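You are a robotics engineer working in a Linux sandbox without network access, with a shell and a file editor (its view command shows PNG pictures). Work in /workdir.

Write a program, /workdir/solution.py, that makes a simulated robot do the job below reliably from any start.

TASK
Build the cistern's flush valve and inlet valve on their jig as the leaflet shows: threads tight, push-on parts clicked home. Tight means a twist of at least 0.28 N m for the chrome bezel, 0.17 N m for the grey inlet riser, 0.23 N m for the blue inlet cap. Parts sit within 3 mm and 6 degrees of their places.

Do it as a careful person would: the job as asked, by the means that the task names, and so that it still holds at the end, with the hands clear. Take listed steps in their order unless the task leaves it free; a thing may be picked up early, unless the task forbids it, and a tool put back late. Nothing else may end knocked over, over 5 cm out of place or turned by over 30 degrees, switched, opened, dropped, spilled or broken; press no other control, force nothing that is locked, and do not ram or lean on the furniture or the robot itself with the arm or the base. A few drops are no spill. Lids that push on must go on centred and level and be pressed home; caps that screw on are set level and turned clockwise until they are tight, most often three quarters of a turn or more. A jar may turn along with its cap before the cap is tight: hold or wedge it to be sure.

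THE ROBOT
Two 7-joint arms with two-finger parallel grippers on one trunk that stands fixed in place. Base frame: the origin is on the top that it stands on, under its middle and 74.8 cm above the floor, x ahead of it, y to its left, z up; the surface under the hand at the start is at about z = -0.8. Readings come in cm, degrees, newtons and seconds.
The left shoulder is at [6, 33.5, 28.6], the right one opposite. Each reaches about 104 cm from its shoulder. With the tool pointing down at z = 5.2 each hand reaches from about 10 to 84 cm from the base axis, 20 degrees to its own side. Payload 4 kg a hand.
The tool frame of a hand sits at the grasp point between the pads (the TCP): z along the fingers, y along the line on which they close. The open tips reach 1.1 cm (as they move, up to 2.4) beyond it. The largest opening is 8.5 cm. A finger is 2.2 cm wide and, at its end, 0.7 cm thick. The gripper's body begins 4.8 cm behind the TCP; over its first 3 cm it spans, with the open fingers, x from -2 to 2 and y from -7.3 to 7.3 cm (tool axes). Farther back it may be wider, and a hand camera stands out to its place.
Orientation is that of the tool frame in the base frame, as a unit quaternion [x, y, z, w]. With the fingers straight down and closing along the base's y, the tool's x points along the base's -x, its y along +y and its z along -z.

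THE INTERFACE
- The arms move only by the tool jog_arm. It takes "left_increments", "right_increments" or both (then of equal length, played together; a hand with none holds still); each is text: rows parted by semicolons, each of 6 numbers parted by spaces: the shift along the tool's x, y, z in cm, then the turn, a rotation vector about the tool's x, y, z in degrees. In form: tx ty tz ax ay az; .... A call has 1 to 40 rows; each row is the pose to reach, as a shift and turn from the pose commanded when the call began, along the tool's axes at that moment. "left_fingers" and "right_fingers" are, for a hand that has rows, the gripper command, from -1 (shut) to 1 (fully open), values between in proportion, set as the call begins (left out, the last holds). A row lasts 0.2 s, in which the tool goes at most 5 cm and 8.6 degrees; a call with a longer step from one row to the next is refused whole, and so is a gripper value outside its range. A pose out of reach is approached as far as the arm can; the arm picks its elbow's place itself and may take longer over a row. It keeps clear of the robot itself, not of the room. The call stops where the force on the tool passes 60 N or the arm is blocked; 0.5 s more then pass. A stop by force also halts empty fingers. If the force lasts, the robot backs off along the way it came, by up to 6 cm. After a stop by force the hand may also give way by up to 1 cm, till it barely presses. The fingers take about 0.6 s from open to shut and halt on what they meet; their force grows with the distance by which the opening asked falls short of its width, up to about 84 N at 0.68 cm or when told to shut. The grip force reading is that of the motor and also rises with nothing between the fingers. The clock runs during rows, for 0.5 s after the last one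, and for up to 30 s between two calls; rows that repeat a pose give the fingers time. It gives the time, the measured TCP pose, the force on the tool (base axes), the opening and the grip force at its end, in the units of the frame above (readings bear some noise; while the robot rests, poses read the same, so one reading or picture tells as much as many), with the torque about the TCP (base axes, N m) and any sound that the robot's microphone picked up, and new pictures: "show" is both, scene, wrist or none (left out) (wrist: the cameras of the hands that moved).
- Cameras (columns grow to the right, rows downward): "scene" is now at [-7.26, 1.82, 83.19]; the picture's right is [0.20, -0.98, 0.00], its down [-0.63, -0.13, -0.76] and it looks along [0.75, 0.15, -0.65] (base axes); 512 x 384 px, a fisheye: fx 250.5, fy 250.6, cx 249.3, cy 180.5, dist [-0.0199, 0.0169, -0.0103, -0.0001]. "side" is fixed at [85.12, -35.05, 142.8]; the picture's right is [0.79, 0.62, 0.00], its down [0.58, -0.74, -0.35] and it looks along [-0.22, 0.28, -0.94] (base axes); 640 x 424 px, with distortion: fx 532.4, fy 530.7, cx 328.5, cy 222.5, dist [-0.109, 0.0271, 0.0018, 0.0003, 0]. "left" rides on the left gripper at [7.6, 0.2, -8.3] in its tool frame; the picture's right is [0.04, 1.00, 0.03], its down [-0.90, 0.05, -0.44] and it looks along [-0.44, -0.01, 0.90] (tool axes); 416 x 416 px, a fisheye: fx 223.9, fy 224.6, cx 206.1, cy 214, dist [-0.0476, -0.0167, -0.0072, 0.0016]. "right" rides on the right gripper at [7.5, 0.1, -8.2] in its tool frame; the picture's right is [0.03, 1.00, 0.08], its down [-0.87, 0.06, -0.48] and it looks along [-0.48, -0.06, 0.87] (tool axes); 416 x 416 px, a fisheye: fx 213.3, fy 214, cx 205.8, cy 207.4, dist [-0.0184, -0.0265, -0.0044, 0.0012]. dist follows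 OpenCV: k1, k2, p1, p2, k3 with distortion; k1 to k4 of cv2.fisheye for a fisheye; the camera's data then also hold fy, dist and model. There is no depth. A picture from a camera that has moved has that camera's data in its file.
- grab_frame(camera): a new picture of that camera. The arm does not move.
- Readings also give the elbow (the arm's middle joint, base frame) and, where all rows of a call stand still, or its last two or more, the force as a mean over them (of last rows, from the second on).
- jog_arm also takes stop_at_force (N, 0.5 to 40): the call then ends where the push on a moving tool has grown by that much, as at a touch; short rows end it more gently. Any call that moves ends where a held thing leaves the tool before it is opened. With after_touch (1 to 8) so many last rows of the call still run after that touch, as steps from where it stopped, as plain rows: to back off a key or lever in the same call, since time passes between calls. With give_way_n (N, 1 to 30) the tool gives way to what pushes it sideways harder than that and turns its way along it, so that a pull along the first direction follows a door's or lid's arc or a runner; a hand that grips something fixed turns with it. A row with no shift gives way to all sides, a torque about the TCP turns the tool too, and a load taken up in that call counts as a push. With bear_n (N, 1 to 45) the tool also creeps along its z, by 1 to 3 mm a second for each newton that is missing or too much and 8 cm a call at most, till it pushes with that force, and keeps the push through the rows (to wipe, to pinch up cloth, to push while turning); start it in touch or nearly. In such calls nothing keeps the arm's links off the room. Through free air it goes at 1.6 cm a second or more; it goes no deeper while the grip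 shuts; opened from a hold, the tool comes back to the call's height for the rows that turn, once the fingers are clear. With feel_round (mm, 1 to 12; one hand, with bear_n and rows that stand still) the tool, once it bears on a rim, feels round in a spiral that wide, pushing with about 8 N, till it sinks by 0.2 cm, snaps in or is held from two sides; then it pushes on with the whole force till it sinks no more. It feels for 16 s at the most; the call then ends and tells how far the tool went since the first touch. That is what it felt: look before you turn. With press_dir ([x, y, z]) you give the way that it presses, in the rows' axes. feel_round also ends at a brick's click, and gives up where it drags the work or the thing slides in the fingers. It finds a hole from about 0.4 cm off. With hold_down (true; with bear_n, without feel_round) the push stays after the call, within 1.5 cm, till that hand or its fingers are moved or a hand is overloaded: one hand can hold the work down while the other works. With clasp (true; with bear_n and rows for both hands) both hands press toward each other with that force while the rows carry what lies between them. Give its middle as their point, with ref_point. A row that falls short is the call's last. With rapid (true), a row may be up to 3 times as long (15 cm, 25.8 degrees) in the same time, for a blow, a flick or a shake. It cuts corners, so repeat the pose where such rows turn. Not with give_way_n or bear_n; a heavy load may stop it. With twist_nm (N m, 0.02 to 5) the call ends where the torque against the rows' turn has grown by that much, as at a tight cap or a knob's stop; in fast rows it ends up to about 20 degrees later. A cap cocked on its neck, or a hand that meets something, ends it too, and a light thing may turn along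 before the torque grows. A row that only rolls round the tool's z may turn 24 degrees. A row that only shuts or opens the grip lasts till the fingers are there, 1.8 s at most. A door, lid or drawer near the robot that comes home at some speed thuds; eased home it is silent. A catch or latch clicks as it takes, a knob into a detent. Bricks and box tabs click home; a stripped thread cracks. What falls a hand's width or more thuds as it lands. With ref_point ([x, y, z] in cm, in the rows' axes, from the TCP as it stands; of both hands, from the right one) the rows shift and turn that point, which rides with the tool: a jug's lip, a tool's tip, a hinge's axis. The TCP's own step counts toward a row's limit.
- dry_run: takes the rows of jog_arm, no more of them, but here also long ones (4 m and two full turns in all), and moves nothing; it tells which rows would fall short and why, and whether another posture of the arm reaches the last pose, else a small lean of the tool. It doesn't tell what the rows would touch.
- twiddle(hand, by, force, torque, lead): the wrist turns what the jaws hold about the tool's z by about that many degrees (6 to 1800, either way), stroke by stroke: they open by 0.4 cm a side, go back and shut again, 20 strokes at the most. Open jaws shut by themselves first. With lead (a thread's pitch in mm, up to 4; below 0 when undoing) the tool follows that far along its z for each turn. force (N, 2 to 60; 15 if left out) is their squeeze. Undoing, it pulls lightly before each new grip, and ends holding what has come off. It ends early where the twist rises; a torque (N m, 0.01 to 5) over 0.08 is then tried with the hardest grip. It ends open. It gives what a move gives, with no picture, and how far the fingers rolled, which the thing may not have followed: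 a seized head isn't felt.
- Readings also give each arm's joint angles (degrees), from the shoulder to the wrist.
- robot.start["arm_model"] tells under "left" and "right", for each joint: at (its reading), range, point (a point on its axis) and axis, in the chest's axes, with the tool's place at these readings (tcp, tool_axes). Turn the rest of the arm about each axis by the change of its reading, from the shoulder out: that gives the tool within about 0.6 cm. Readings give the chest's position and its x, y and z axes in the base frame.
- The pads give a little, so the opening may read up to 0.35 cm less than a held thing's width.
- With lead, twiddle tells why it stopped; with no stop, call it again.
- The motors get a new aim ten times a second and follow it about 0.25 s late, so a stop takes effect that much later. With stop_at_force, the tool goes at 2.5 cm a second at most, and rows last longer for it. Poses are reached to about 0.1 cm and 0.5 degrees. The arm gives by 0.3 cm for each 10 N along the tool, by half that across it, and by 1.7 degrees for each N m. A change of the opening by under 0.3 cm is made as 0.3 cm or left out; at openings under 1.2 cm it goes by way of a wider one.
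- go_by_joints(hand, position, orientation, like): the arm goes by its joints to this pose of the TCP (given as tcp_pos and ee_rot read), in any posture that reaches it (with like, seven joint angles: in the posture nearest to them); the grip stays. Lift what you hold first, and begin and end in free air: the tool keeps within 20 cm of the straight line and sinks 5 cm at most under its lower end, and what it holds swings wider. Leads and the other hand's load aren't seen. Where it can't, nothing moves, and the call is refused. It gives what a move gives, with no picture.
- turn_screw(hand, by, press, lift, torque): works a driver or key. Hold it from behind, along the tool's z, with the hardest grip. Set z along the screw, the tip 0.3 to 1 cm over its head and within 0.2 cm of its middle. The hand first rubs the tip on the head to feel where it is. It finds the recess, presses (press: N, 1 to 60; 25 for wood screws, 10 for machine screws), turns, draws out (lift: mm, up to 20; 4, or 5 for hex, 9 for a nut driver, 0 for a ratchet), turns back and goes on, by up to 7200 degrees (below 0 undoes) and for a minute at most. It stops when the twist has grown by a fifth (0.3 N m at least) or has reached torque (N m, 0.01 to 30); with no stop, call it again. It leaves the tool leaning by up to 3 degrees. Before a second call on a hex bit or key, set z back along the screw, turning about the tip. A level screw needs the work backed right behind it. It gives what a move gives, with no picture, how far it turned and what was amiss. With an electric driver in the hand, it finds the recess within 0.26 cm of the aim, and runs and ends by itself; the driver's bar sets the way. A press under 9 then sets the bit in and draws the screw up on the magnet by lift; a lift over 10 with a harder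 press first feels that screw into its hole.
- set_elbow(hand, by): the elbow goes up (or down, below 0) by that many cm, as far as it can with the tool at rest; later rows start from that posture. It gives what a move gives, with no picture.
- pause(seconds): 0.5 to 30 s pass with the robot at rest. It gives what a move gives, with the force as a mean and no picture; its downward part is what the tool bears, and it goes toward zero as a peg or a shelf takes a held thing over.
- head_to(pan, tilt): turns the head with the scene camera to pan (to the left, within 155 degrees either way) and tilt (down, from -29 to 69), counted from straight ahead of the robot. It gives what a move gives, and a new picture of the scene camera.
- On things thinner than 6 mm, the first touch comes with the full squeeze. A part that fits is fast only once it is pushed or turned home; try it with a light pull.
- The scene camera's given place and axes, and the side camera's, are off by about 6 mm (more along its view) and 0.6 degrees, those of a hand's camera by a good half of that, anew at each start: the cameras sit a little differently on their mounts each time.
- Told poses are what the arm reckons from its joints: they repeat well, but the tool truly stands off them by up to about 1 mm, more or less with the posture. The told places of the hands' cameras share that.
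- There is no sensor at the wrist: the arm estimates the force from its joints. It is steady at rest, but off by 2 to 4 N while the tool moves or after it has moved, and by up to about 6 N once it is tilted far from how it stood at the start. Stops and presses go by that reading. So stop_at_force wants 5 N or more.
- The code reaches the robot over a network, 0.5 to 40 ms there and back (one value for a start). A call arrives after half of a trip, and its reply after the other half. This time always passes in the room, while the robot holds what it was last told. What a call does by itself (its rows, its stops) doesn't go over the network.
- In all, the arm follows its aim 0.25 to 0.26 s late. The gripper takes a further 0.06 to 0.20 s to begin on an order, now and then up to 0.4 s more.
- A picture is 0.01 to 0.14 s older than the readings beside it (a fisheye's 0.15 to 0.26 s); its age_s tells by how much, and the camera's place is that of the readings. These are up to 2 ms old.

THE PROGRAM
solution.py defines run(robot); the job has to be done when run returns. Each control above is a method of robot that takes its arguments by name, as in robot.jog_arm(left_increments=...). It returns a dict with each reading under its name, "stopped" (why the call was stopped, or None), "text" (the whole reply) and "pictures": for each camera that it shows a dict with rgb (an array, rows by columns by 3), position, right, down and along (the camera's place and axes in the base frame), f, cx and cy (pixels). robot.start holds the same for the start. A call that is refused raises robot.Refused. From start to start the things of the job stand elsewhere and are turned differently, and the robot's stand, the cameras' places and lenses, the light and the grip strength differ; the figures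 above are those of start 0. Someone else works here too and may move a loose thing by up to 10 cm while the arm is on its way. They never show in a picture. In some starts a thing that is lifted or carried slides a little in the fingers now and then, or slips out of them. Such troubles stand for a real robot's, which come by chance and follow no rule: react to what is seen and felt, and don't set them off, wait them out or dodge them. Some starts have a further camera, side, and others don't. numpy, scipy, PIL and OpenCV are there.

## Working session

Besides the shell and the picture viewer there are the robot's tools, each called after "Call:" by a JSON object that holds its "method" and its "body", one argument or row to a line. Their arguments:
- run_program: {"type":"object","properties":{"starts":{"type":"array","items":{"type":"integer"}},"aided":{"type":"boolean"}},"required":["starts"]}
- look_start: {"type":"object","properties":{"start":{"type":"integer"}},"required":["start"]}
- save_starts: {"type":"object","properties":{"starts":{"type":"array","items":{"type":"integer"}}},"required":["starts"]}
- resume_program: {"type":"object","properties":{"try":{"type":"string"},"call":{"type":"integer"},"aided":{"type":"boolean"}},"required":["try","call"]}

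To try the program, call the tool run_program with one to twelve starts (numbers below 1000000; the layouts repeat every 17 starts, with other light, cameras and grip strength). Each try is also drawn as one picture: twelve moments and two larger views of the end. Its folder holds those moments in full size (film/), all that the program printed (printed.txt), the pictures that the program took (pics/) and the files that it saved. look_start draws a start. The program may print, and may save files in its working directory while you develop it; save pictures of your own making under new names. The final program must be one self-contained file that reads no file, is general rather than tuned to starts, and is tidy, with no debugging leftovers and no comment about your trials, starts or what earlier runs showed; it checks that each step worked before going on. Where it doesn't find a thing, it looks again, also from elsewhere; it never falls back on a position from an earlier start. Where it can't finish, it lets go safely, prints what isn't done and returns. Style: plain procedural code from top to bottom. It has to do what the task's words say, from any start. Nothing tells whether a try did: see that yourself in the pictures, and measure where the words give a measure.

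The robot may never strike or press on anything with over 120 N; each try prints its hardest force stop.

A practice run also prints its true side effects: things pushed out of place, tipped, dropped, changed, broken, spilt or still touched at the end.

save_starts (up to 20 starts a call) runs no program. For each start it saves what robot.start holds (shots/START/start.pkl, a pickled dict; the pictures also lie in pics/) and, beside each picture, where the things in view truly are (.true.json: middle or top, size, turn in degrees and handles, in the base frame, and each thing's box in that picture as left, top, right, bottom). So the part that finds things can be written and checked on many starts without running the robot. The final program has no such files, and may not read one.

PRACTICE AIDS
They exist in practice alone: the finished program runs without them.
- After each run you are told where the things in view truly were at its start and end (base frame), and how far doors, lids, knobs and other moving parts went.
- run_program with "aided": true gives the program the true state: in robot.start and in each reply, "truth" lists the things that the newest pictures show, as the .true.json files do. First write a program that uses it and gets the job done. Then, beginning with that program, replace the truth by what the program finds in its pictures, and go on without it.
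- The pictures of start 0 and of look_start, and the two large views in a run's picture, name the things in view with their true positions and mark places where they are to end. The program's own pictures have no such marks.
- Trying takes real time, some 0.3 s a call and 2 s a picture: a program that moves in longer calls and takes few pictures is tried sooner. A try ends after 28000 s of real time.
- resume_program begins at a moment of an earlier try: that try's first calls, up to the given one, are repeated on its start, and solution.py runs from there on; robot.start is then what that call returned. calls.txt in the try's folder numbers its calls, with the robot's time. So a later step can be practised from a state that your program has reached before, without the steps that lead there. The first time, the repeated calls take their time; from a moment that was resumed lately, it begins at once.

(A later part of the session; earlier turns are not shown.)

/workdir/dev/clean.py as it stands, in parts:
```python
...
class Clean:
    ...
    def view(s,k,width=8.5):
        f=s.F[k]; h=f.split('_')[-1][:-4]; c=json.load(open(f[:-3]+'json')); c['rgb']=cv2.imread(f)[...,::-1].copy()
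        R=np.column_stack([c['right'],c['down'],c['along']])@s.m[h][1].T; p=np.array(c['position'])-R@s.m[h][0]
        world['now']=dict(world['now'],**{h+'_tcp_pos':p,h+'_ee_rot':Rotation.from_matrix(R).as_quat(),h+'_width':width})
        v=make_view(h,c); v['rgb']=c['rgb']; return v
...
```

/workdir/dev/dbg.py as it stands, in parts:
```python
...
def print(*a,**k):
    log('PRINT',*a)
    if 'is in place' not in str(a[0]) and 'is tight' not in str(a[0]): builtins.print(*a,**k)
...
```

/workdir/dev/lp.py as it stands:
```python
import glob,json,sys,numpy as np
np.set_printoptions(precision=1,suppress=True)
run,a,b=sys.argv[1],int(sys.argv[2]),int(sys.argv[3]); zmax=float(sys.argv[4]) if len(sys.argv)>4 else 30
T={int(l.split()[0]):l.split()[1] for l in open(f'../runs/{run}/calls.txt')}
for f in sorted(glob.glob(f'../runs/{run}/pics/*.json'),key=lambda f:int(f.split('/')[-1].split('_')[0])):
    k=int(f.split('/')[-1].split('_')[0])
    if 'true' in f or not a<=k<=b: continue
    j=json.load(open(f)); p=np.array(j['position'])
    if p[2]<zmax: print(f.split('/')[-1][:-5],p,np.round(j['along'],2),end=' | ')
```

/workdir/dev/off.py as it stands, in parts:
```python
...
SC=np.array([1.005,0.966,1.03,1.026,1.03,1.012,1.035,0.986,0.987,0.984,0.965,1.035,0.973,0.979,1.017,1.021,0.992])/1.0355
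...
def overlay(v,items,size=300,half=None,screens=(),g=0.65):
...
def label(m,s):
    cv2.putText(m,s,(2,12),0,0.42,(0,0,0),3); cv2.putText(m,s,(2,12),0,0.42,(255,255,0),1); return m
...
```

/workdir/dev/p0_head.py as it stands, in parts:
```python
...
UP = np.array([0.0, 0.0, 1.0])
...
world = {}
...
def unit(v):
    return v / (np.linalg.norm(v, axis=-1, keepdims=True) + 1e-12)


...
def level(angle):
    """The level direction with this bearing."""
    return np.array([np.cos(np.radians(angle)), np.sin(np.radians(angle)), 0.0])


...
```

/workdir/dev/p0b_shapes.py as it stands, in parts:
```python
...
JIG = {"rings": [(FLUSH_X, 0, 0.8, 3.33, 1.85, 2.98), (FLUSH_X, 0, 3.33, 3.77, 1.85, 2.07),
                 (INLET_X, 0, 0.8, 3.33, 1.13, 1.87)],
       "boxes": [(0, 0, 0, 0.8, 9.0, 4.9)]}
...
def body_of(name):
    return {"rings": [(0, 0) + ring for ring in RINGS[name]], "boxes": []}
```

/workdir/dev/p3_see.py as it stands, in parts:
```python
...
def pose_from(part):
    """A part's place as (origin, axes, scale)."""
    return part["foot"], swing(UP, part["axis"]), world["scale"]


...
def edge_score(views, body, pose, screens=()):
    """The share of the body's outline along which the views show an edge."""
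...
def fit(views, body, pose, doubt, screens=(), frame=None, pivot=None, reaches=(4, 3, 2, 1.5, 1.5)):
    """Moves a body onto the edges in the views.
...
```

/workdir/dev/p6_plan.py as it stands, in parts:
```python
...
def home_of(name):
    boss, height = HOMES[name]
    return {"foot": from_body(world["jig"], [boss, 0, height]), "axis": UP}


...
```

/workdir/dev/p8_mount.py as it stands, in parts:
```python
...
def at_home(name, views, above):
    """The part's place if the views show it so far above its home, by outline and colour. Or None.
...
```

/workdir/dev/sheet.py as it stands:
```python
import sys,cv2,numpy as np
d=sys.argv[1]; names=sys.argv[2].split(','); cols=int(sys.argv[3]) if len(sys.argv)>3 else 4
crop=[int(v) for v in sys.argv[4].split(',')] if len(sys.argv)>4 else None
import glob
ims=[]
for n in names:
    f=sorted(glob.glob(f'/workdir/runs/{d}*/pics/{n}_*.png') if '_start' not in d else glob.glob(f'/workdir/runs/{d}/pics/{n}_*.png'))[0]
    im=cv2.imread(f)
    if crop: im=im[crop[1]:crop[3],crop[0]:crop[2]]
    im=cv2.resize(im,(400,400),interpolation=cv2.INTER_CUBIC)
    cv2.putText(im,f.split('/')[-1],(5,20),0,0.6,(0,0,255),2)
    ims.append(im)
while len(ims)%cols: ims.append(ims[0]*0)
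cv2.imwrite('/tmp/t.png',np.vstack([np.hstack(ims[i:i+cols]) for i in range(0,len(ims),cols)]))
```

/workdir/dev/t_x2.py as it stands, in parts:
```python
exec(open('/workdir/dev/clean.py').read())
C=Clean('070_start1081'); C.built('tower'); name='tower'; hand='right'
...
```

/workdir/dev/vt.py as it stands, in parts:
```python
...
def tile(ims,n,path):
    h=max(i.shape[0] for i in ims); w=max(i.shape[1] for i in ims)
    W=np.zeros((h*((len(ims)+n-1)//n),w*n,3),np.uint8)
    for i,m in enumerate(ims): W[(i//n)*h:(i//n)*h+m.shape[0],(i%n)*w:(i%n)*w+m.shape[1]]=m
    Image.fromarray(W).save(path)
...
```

Call:
{"method": "run_program", "body": {
  "starts": [1080],
  "aided": true
}}

```text
start 1080: the program ran to its end; ended at 139 s after 58 calls; force stops 0; side effects: none; picture: runs/073_start1080/film.png
truly, at the start (base frame, cm): black base gasket middle [42.8, -1.5, -0.1]; red flush seal middle [41.7, 5.8, -0.1]; white overflow tube middle [37.3, -12.0, 5.2], turned -125.0 degrees; blue float middle [53.3, 28.8, 1.2], turned -18.0 degrees; green centre button middle [50.1, -7.8, 1.9], turned -56.0 degrees; black float cup middle [18.7, -5.2, 1.4], turned 19.0 degrees; yellow inlet filter middle [26.8, -30.3, 1.1], turned -153.0 degrees; orange diaphragm middle [21.2, -22.3, -0.1], turned -15.0 degrees; grey valve seat middle [23.4, 5.0, 1.6], turned 13.0 degrees; white valve tower middle [22.2, 30.7, 2.3], turned -128.0 degrees; chrome bezel middle [39.4, 16.2, 0.5], turned 146.0 degrees; teal ring button middle [32.2, -22.4, 0.2], turned -166.0 degrees; grey inlet riser middle [42.9, -27.8, 7.7], turned -94.0 degrees; blue inlet cap middle [25.9, -11.0, 1.1], turned -148.0 degrees; leaflet middle [63.5, -10.8, 12.2], turned -92.0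 degrees
truly, at the end (base frame, cm): black base gasket middle [42.8, -1.5, -0.1]; red flush seal middle [41.7, 5.8, -0.1]; white overflow tube middle [37.3, -12.0, 5.2], turned -125.0 degrees; blue float middle [53.3, 28.8, 1.2], turned -18.0 degrees; green centre button middle [50.1, -7.8, 1.9], turned -56.0 degrees; black float cup middle [18.7, -5.2, 1.4], turned 19.0 degrees; yellow inlet filter middle [26.8, -30.3, 1.1], turned -153.0 degrees; orange diaphragm middle [21.2, -22.3, -0.1], turned -15.0 degrees; grey valve seat middle [23.4, 5.0, 1.6], turned 13.0 degrees; white valve tower middle [22.2, 30.7, 2.3], turned -128.0 degrees; chrome bezel middle [39.4, 16.2, 0.5], turned 146.0 degrees; teal ring button middle [32.2, -22.4, 0.2], turned -166.0 degrees; grey inlet riser middle [42.9, -27.8, 7.7], turned -94.0 degrees; blue inlet cap middle [25.9, -11.0, 1.1], turned -148.0 degrees
0 1 0.80 s 0.9 cm
0 3 0.90 s 2.8 cm
0 6 1.00 s 5.6 cm
0 12 1.30 s 10.9 cm
0 24 1.70 s 21.7 cm
0 45 2.60 s 39.9 cm
3 -10 1.10 s 7.5 cm
3 -20 1.60 s 14.8 cm
5 -20 1.70 s 10.8 cm
5 -40 2.80 s 21.2 cm
6 20 1.70 s 0.1 cm
6 80 4.70 s 0.1 cm
from [ 11.7   1.4  -3.8 120.7 -48.1  70.7 116.5] to [ 17.   22.    0.   93.8  31.2  23.6 -41.2]
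   4.5+1.0 s 18 cm drift [ 2.2  0.   2.6 -0.  -0.5  0.2  0.7] bulge [ 0.  0. -0.] err [ 0.1  0.  -0. ] None
   4.6+1.1 s 18 cm drift [10.3 -0.1 13.   0.4 -6.  -0.2  5.3] bulge [-0.   0.1 -0.1] err [ 0.  0. -0.] None
   4.5+1.6 s 16 cm drift [ 12.    0.2  17.    0.4 -18.2  -2.3  15.2] bulge [-0.1  0.  -0.3] err [ 0. -0.  0.] None
from [ 16.7  22.1  -0.5  93.9  31.9  23.6 -41.8] to [ 84.5  -4.9   0.  126.8  51.3  64.4  69.5]
   4.5+1.3 s 20 cm drift [-11.1   0.7 -13.6  -0.3   5.1   2.1  -3.9] bulge [-0.   0.  -0.1] err [ 0. -0.  0.] None
   4.5+1.3 s 15 cm drift [-13.6   0.6 -14.8  -0.3   1.8   1.2  -1.9] bulge [ 0. -0. -0.] err [-0.  -0.1  0. ] None
   4.5+1.3 s 10 cm drift [-19.9   0.1 -18.2  -0.5  -1.1  -1.7   1.7] bulge [-0.   0.   0.1] err [-0.  -0.   0.1] None
from [ 78.8  -4.8  -5.1 126.6  50.9  64.   70. ] to [ 29.7  30.7   0.   77.5 -33.5 102.3 -47.8]
   4.5+1.5 s 6 cm drift [11.9 -0.3 13.4  0.4 -1.3 -0.8  2.1] bulge [ 0.  0. -0.] err [0. 0. 0.] None
   4.5+1.1 s 6 cm drift [ 5.3  0.   7.1  0.1 -1.4  0.4  2.1] bulge [ 0.  0. -0.] err [-0. -0. -0.] None
   4.5+1.1 s 11 cm drift [ 4.7 -0.   7.7  0.1 -2.4  1.8  2.7] bulge [ 0. -0. -0.] err [ 0. -0.  0.] None
from [ 29.3  30.8  -0.8  77.4 -33.  102.2 -48. ] to [  36.7   34.1    0.    53.1    0.    92.8 -126.7]
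   4.5+1.2 s 10 cm drift [ 6.2 -0.1 11.5  0.4 -4.9  1.3  4. ] bulge [ 0.   0.  -0.1] err [-0. -0. -0.] None
   4.5+1.2 s 11 cm drift [ 5.7 -0.  12.8  0.2 -7.4  0.5  4.4] bulge [-0.   0.1 -0. ] err [-0.   0.   0.1] None
from [  37.8   34.     2.6   53.2   -1.7   92.9 -125.7] to [ 50.2  -1.5   0.  101.9   0.   79.6   9.8]
   4.5+1.5 s 13 cm drift [-12.3   0.9 -17.2  -0.4   4.8   0.1  -4.4] bulge [ 0.   0.  -0.1] err [-0.  0. -0.] None
   4.5+1.0 s 14 cm drift [-9.6  0.1 -9.4  0.  -0.2 -0.2  0.5] bulge [-0.  0. -0.] err [-0.   0.1 -0. ] None
```

```bash
cd /workdir/dev; python3 lp.py 070_start1081 590 720 40; echo; echo; python3 lp.py 070_start1082 100 330 30; python3 sheet.py 070_start1082 $(python3 lp.py 070_start1082 100 420 22 | tr '|' '\n' | sed 's/^ //;s/_.*//' | grep . | head -12 | paste -sd,) 4 100,100,316,316
```

```text
638_left [ 28.8 -22.1  26.5] [-0.1 -0.2 -1. ] | 644_left [ 21.6 -25.2  27.6] [-0.   0.1 -1. ] | 652_left [ 14.8 -27.3  29.7] [ 0.4 -0.  -0.9] | 658_left [ 22.1 -24.9  24.9] [ 0.   0.1 -1. ] | 663_left [ 27.3 -20.4  29.8] [-0.3 -0.2 -0.9] | 672_left [ 30.2 -21.2  26.2] [-0.1 -0.2 -1. ] | 679_left [ 21.6 -25.1  24.9] [-0.   0.1 -1. ] | 684_left [ 24.1 -18.7  26.7] [-0.1 -0.4 -0.9] | 695_left [ 14.8 -25.1  23.7] [ 0.4 -0.1 -0.9] | 701_left [ 22.3 -24.9  24.9] [ 0.   0.1 -1. ] | 705_left [ 28.7 -21.9  29.8] [-0.4 -0.2 -0.9] | 714_left [ 33.  -23.   28.7] [-0.2 -0.1 -1. ] | 

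103_left [ 31.5 -17.9  21.2] [ 0.1  0.4 -0.9] | 107_left [ 32.2 -10.3  25.4] [-0.1  0.1 -1. ] | 112_left [35.3 -2.8 21.3] [-0.1 -0.4 -0.9] | 133_right [ 41.3 -15.1  19.3] [-0.3  0.2 -0.9] | 138_right [ 41.3 -15.1  13. ] [-0.3  0.2 -0.9] | 144_right [42.8 14.6 14.2] [-0.3 -0.2 -0.9] | 156_left [27.1 -7.3 14. ] [-0.2  0.4 -0.9] | 164_left [27.  -7.3 10.4] [-0.2  0.4 -0.9] | 170_left [ 38.  -12.5  16.1] [-0.2  0.4 -0.9] | 182_left [ 37.9 -12.5  18.7] [-0.2  0.4 -0.9] | 202_left [ 37.9 -12.5  18.8] [-0.2  0.4 -0.9] | 223_left [ 37.9 -12.5  18.8] [-0.2  0.4 -0.9] | 228_left [ 19.6 -26.   20.2] [-0.2  0.4 -0.9] | 234_left [ 19.7 -25.9  12.8] [-0.2  0.4 -0.9] | 238_left [ 39.6 -11.4  18.9] [-0.3  0.3 -0.9] | 
```

View /tmp/t.png

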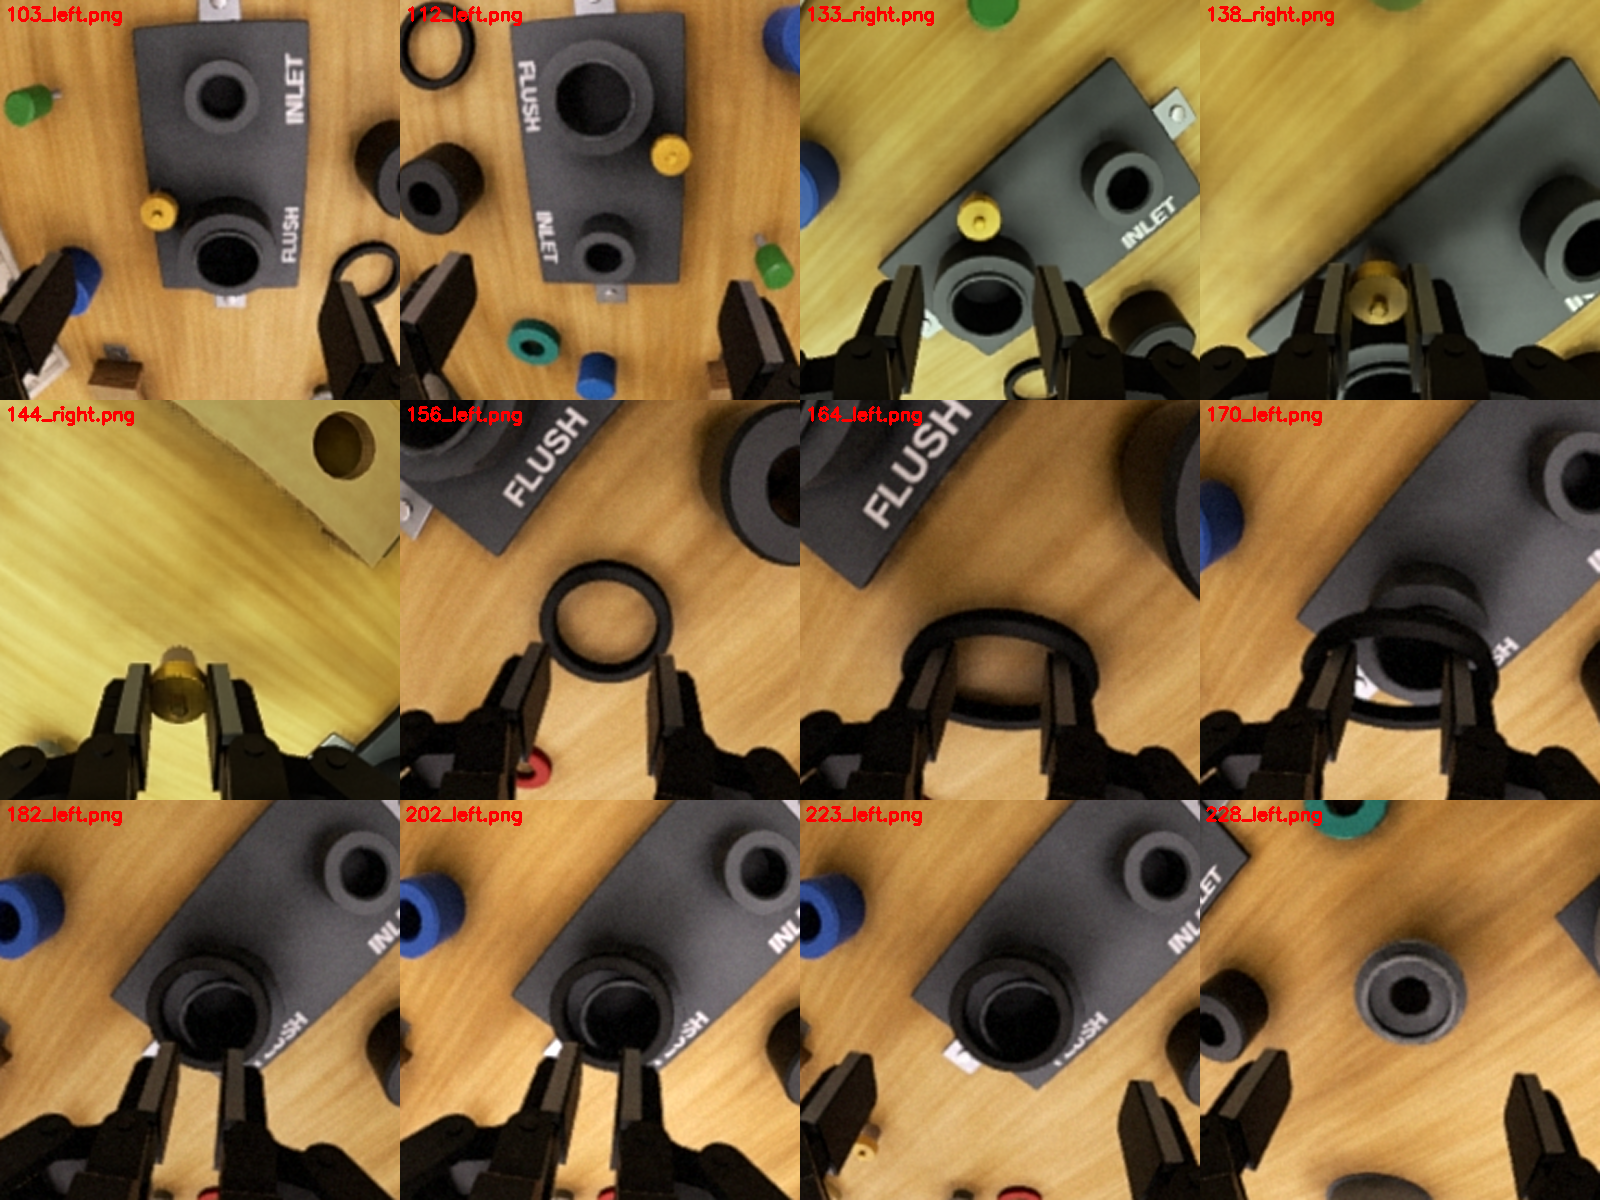

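```bash
cd /workdir/dev; export OMP_NUM_THREADS=1 OPENBLAS_NUM_THREADS=1; for f in ../runs/0[3-6]*/log.txt; do n=$(grep -c 'at_home gasket' $f); [ $n -gt 0 ] && echo "$(echo $f | cut -d/ -f3) $(grep 'at_home gasket' $f | awk '{printf "%s ",$NF}')"; done | awk '{if (NF>3) print; else s=s" "$2"/"$3} END{print s}'; cat mkres.py; cat r13.py
cat > t_x4.py <<'E'
exec(open('/workdir/dev/clean.py').read())
C=Clean('070_start1082'); name='gasket'
def sight_gasket(view):
    body, home, screens = body_of("gasket"), home_of("gasket")["foot"], world["screens"]
    guesses = [{"foot": home + far * level(way) + 0.2 * UP, "axis": unit(UP + 0.12 * level(way))} for far in (0.5, 1.0) for way in range(0, 360, 30)]
    poses = [fit([view], body, pose_from(guess), (0.2, 0.2, 0.05, 2, 2, 0, 0), screens) for guess in guesses+[home_of('gasket')]]
    return sorted([(edge_score([view], body, pose, screens),i,pose) for i,pose in enumerate(poses)])[::-1]
T=[]
for k,w in ((182,1.4),(202,1.3),(223,8.5)):
    v=C.view(k,w); world['parts'].pop('filter',None); h=at_home('gasket',[v],0); print(k,h); R=sight_gasket(v)
    for s,i,p in R[:4]: print('  %.2f'%s,i,p[0]-home_of('gasket')['foot'],(p[0]-home_of('gasket')['foot'])@v['tool'],p[1][:,2])
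    T+=[overlay(v,[(body_of(name),R[0][2])],size=400,g=0.45)]
tile(T,3,'/tmp/t.png'); print(world['scale'])
E
python3 t_x4.py
```

```text
033_start199 NO NO NO 0.36 
036_start199 NO 0.48 0.49 
037_start199 NO 0.49 0.51 
040_start1004 NO NO NO NO NO NO NO 
040_start1009 0.55 0.58 0.64 
044_start1015 NO NO 0.57 
044_start1019 0.49 0.46 0.46 
060_start1059 0.50 0.62 0.71 
 0.48/0.73 0.62/ 0.61/ 0.72/ 0.73/ 0.76/ 0.70/ 0.63/ 0.73/ 0.70/ 0.71/ 0.71/ 0.64/ 0.73/ 0.57/ 0.70/ 0.68/ 0.71/ 0.61/ 0.66/ 0.69/ 0.68/ 0.63/ 0.66/ 0.70/ 0.66/ 0.65/ 0.65/ 0.65/0.67 0.65/0.71 0.58/0.66 0.65/0.72 0.67/0.72 0.68/0.73 0.60/0.66 0.63/0.67 0.66/0.71 0.59/0.67 0.61/0.67 0.71/0.73 0.66/0.70 0.70/0.73 0.60/0.66 0.69/0.71 0.66/0.69 0.58/0.67 0.71/0.76 0.65/0.66 0.71/0.70 0.62/0.66 0.56/0.65 0.71/0.74 0.58/0.64 0.62/0.67 0.59/0.67 0.66/0.72 0.66/0.69 0.61/0.63 0.66/0.72 0.59/0.62 0.68/0.70 0.61/0.65 0.67/0.72 0.69/0.74 0.64/0.67 0.64/0.70 0.58/0.59 0.72/0.76 0.62/0.65 0.65/0.67 0.64/0.63 0.65/0.68 0.65/0.68
# mkres.py RUN VIEWINDEX extra files: builds solution.py with the world as it was at that view
import sys,glob,pickle,base64,zlib
run,k=sys.argv[1],int(sys.argv[2]); F=sorted(glob.glob(f'/workdir/runs/{run}/v*.pkl')); c=pickle.load(open(F[k],'rb'))
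calls=[l.split()[0] for l in open(f'/workdir/runs/{run}/calls.txt') if 'grab_frame' in l][-len(F):]
src=''.join(open(f).read() for f in sorted(glob.glob('/workdir/dev/p[0-9]*.py')))+open('/workdir/dev/dbg.py').read()
src+='import base64,zlib\ndef restore(robot):\n    world.update({"aims":{},"clicks":0,"retreat":None,"next":None,"shunned":[],"posture":np.zeros(7)}); world.update(pickle.loads(zlib.decompress(base64.b64decode(%r))),robot=robot,now=robot.start)\n'%base64.b64encode(zlib.compress(pickle.dumps(c['world'])))
src+=''.join(open('/workdir/dev/'+f).read() for f in sys.argv[3:])
open('/workdir/solution.py','w').write(src); compile(src,'s','exec'); print(F[k],'call',calls[k])
_grips=grips; ENDS=[False]
def grips(*a): return [g for g in _grips(*a) if not ENDS[0] or abs(g['load']['axis'][1])>0.9 and angle_between(g['axes'][:,2],-UP)>ENDS[0]-5]
def run(robot):
    restore(robot); world['room']=ROOM
    def once(name): put_aside(name); return True
    def tell(tag,name):
        t=look(world['lasthand'],tag)['truth'].get(FULL[name]); p=world['parts'][name]
        builtins.print(tag,name,'believed',p['foot']+p['axis']*length(name)/2,p['axis'],'true',t and (t['centre'],t.get('tilt')))
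    for name,lean in (('float',25),('cap',1),('cup',15)):
        try:
            g=next(g for g in grips(name,(45,-45,35,55)) if plan_setting_down(g['hand'],g['load'],90,free_spots(name),True)); pick(g); set_down(g['hand'],90); tell('laid',name)
            ENDS[0]=lean; persist(once,name); ENDS[0]=False; tell('ends',name)
            find_again(name); tell('found',name)
            persist(once,name); tell('stood',name)
        except (Trouble,StopIteration) as t: builtins.print('X',name,repr(t)); ENDS[0]=False
182 {'foot': array([34.16, -5.78,  3.17]), 'axis': array([-0.,  0.,  1.]), 'score': np.float64(0.4512039998055334)}
  0.46 24 [-0.17 -0.05 -0.  ] [-0.04  0.17  0.  ] [-0.    0.01  1.  ]
  0.45 19 [-0.83 -0.36  0.2 ] [-0.1  0.9 -0.2] [-0.1  -0.06  0.99]
  0.44 5 [-0.48  0.33  0.21] [-0.53  0.25 -0.21] [-0.1   0.03  0.99]
  0.43 4 [-0.19  0.28  0.2 ] [-0.34  0.02 -0.2 ] [-0.06  0.11  0.99]
202 {'foot': array([34.12, -5.57,  3.15]), 'axis': array([-0.  ,  0.02,  1.  ]), 'score': np.float64(0.44124026123260274)}
  0.53 6 [-0.29  0.02  0.2 ] [-0.16  0.24 -0.2 ] [-0.11  0.01  0.99]
  0.51 24 [-0.29  0.23  0.  ] [-0.34  0.14 -0.  ] [0. 0. 1.]
  0.46 17 [-0.83  0.42  0.19] [-0.78  0.5  -0.19] [-0.11  0.08  0.99]
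  0.43 5 [-0.58  0.26  0.21] [-0.51  0.37 -0.21] [-0.09  0.05  0.99]
223 {'foot': array([34.13, -5.57,  3.15]), 'axis': array([-0.02,  0.02,  1.  ]), 'score': np.float64(0.45204579339552703)}
  0.53 5 [-0.67  0.35  0.21] [-0.64  0.4  -0.21] [-0.08  0.04  1.  ]
  0.53 17 [-0.76  0.38  0.2 ] [-0.71  0.47 -0.2 ] [-0.1   0.06  0.99]
  0.51 24 [-0.23  0.19 -0.01] [-0.28  0.11  0.01] [-0.03  0.03  1.  ]
  0.43 18 [-1.05 -0.06  0.19] [-0.48  0.94 -0.19] [-0.13  0.01  0.99]
0.9918203548955219
```

View /tmp/t.png

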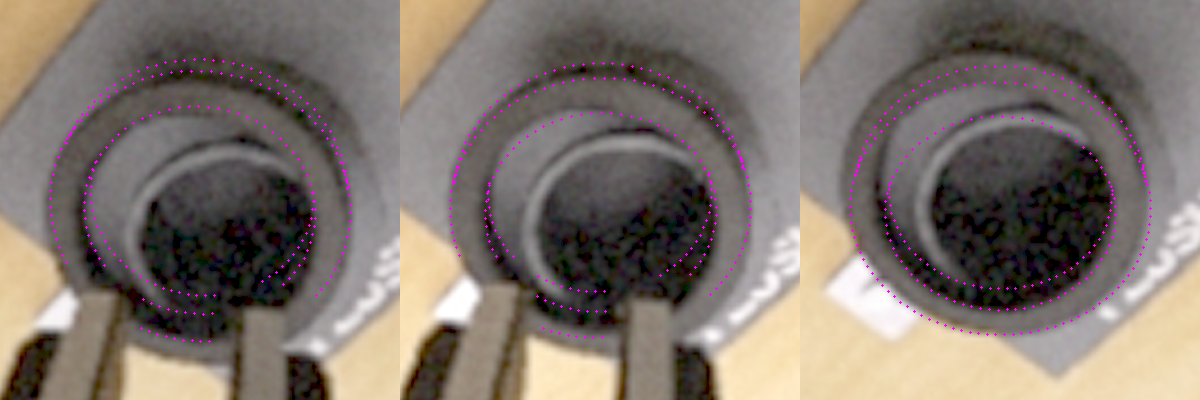

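```bash
cd /workdir/dev; export OMP_NUM_THREADS=1 OPENBLAS_NUM_THREADS=1; cat > t_x4.py <<'E'
exec(open('/workdir/dev/clean.py').read())
C=Clean('070_start1082'); name='gasket'; rng=np.random.default_rng(0)
def sight_gasket(view):
    body, home, screens = body_of("gasket"), home_of("gasket")["foot"], world["screens"]
    guesses = [{"foot": home + rng.uniform([-1.2,-1.2,0],[1.2,1.2,0.8]), "axis": unit(UP + rng.normal(0,0.1,3))} for _ in range(300)]
    poses = [fit([view], body, pose_from(guess), (0.3, 0.3, 0.2, 5, 5, 0, 0), screens,reaches=(6,4,3,2,1.5,1.5)) for guess in guesses+[home_of('gasket')]]
    return sorted([(edge_score([view], body, pose, screens),i,pose) for i,pose in enumerate(poses)])[::-1]
T=[]
for k,w in ((182,1.4),(202,1.3),(223,8.5)):
    v=C.view(k,w); R=sight_gasket(v); print(k,v['tool'])
    for s,i,p in R[:5]: print('  %.2f'%s,i,p[0]-home_of('gasket')['foot'],(p[0]-home_of('gasket')['foot'])@v['tool'],p[1][:,2])
    T+=[overlay(v,[(body_of(name),R[0][2]),(JIG,world['jig'])][:1],size=400,g=0.45)]
tile(T,3,'/tmp/t.png'); print(world['scale'],home_of('gasket'))
E
python3 t_x4.py; sed -n 166,182p ../runs/070_start1082/calls.txt | tr '\n' ';'
```

```text
182 [[ 0.5  -0.86  0.  ]
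 [-0.86 -0.5  -0.  ]
 [ 0.    0.   -1.  ]]
  0.71 20 [-0.19 -0.07  0.8 ] [-0.03  0.2  -0.8 ] [0.1  0.04 0.99]
  0.71 184 [-0.19 -0.07  0.8 ] [-0.03  0.2  -0.8 ] [0.09 0.04 1.  ]
  0.70 165 [-0.2  -0.04  0.73] [-0.07  0.2  -0.73] [0.05 0.01 1.  ]
  0.69 89 [-0.22 -0.03  0.68] [-0.08  0.2  -0.68] [0.07 0.01 1.  ]
  0.69 224 [-0.21 -0.04  0.71] [-0.07  0.2  -0.71] [0.04 0.01 1.  ]
202 [[ 0.5  -0.86 -0.  ]
 [-0.86 -0.5  -0.  ]
 [ 0.    0.   -1.  ]]
  0.73 147 [-0.33 -0.04  0.72] [-0.13  0.31 -0.72] [0.13 0.04 0.99]
  0.73 27 [-0.34 -0.02  0.69] [-0.15  0.3  -0.69] [0.12 0.04 0.99]
  0.73 40 [-0.32 -0.05  0.76] [-0.11  0.3  -0.76] [0.12 0.04 0.99]
  0.72 208 [-0.34 -0.02  0.66] [-0.15  0.31 -0.66] [0.11 0.02 0.99]
  0.72 52 [-0.35 -0.01  0.63] [-0.17  0.3  -0.63] [0.11 0.01 0.99]
223 [[ 0.5  -0.86  0.  ]
 [-0.86 -0.5  -0.  ]
 [ 0.    0.   -1.  ]]
  0.72 176 [-0.32 -0.05  0.75] [-0.12  0.3  -0.75] [0.1  0.05 0.99]
  0.72 112 [-0.33 -0.03  0.72] [-0.14  0.3  -0.72] [0.1  0.04 0.99]
  0.72 173 [-0.32 -0.06  0.79] [-0.11  0.31 -0.79] [0.11 0.06 0.99]
  0.71 116 [-0.33 -0.04  0.73] [-0.13  0.31 -0.73] [0.08 0.04 1.  ]
  0.71 164 [-0.34 -0.03  0.69] [-0.15  0.3  -0.69] [0.09 0.02 1.  ]
0.9918203548955219 {'foot': array([34.32, -5.73,  3.16]), 'axis': array([0., 0., 1.])}
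166 326.0 s jog_arm;167 326.7 s jog_arm;168 327.5 s jog_arm;169 328.2 s jog_arm;170 329.3 s jog_arm;171 330.3 s pause;172 330.4 s grab_frame;173 331.9 s jog_arm;174 332.7 s jog_arm;175 333.4 s jog_arm;176 334.1 s jog_arm;177 334.9 s jog_arm;178 335.6 s jog_arm;179 336.7 s jog_arm;180 337.4 s jog_arm;181 338.1 s jog_arm;182 338.9 s jog_arm;
```

View /tmp/t.png

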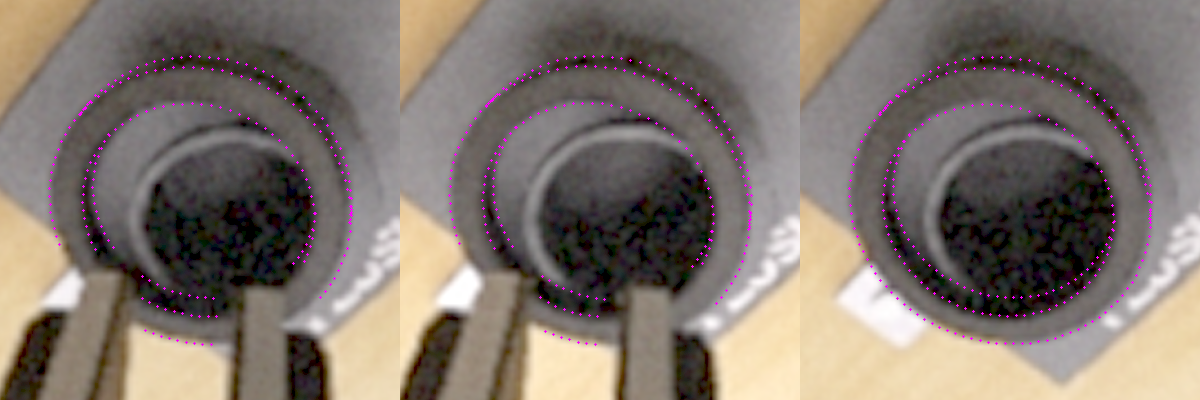

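```bash
cd /workdir/dev; export OMP_NUM_THREADS=1 OPENBLAS_NUM_THREADS=1; python3 lp.py 070_start1082 0 130 90; cat > t_x5.py <<'E'
exec(open('/workdir/dev/clean.py').read())
C=Clean('070_start1082'); print(world['jig'],world['mounts'],world['bench'],SC[1082%17])
ks=[k for k in C.K if 40<k<115][:10]+[133,223]
tile([label(overlay(C.view(k),[(JIG,world['jig'])],size=400,g=0.5),str(k)) for k in ks],4,'/tmp/t.png')
E
python3 t_x5.py
```

```text
000_left [35.7 14.9 41. ] [ 0.4 -0.  -0.9] | 000_scene [-9.5  2.3 80.4] [ 0.5  0.2 -0.9] | 000_right [ 41.4 -23.2  34.9] [ 0.4  0.1 -0.9] | 011_left [33.5 23.4 44.6] [-0.  0. -1.] | 018_left [51.8  9.9 45.1] [ 0.2  0.  -1. ] | 027_left [50.9 -2.6 44.9] [ 0.1 -0.1 -1. ] | 034_left [22.   7.8 44.3] [ 0.1  0.  -1. ] | 042_right [ 32.8 -23.4  44.6] [-0.  -0.1 -1. ] | 049_right [ 51.6 -10.4  45. ] [ 0.2 -0.1 -1. ] | 056_right [51.2  2.2 44.9] [ 0.1  0.1 -1. ] | 062_right [22.4 -7.5 44.3] [ 0.  0. -1.] | 068_right [33.2 -8.8 25.4] [-0.1  0.  -1. ] | 072_right [ 40.9 -11.3  21.3] [-0.4 -0.  -0.9] | 077_right [ 33.7 -11.8  25.4] [ 0. -0. -1.] | 080_right [25.9 -9.2 21.3] [ 0.4  0.  -0.9] | 084_right [28.5 22.3 31.5] [ 0.1  0.2 -1. ] | 090_right [ 28.3 -60.6  33.3] [-0.3  0.2 -0.9] | 098_left [ 34.6 -10.4  25.4] [ 0.1 -0.1 -1. ] | 103_left [ 31.5 -17.9  21.2] [ 0.1  0.4 -0.9] | 107_left [ 32.2 -10.3  25.4] [-0.1  0.1 -1. ] | 112_left [35.3 -2.8 21.3] [-0.1 -0.4 -0.9] | 118_left [40.9 35.4 33.2] [-0.4  0.  -0.9] | 123_left [ 21.  -41.6  31.6] [ 0.1 -0.2 -1. ] | (array([ 33.68, -10.15,  -0.21]), array([[-0.14,  0.99,  0.  ],
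       [-0.99, -0.14,  0.  ],
       [ 0.  ,  0.  ,  1.  ]]), np.float64(0.9918203548955219)) {'left': array([ 0.38,  0.23, -0.05,  0.1 ,  0.18,  0.19]), 'right': array([-0.32,  0.38,  0.12, -0.38, -0.24, -0.11])} -0.20724081659367066 0.9995171414775469
```

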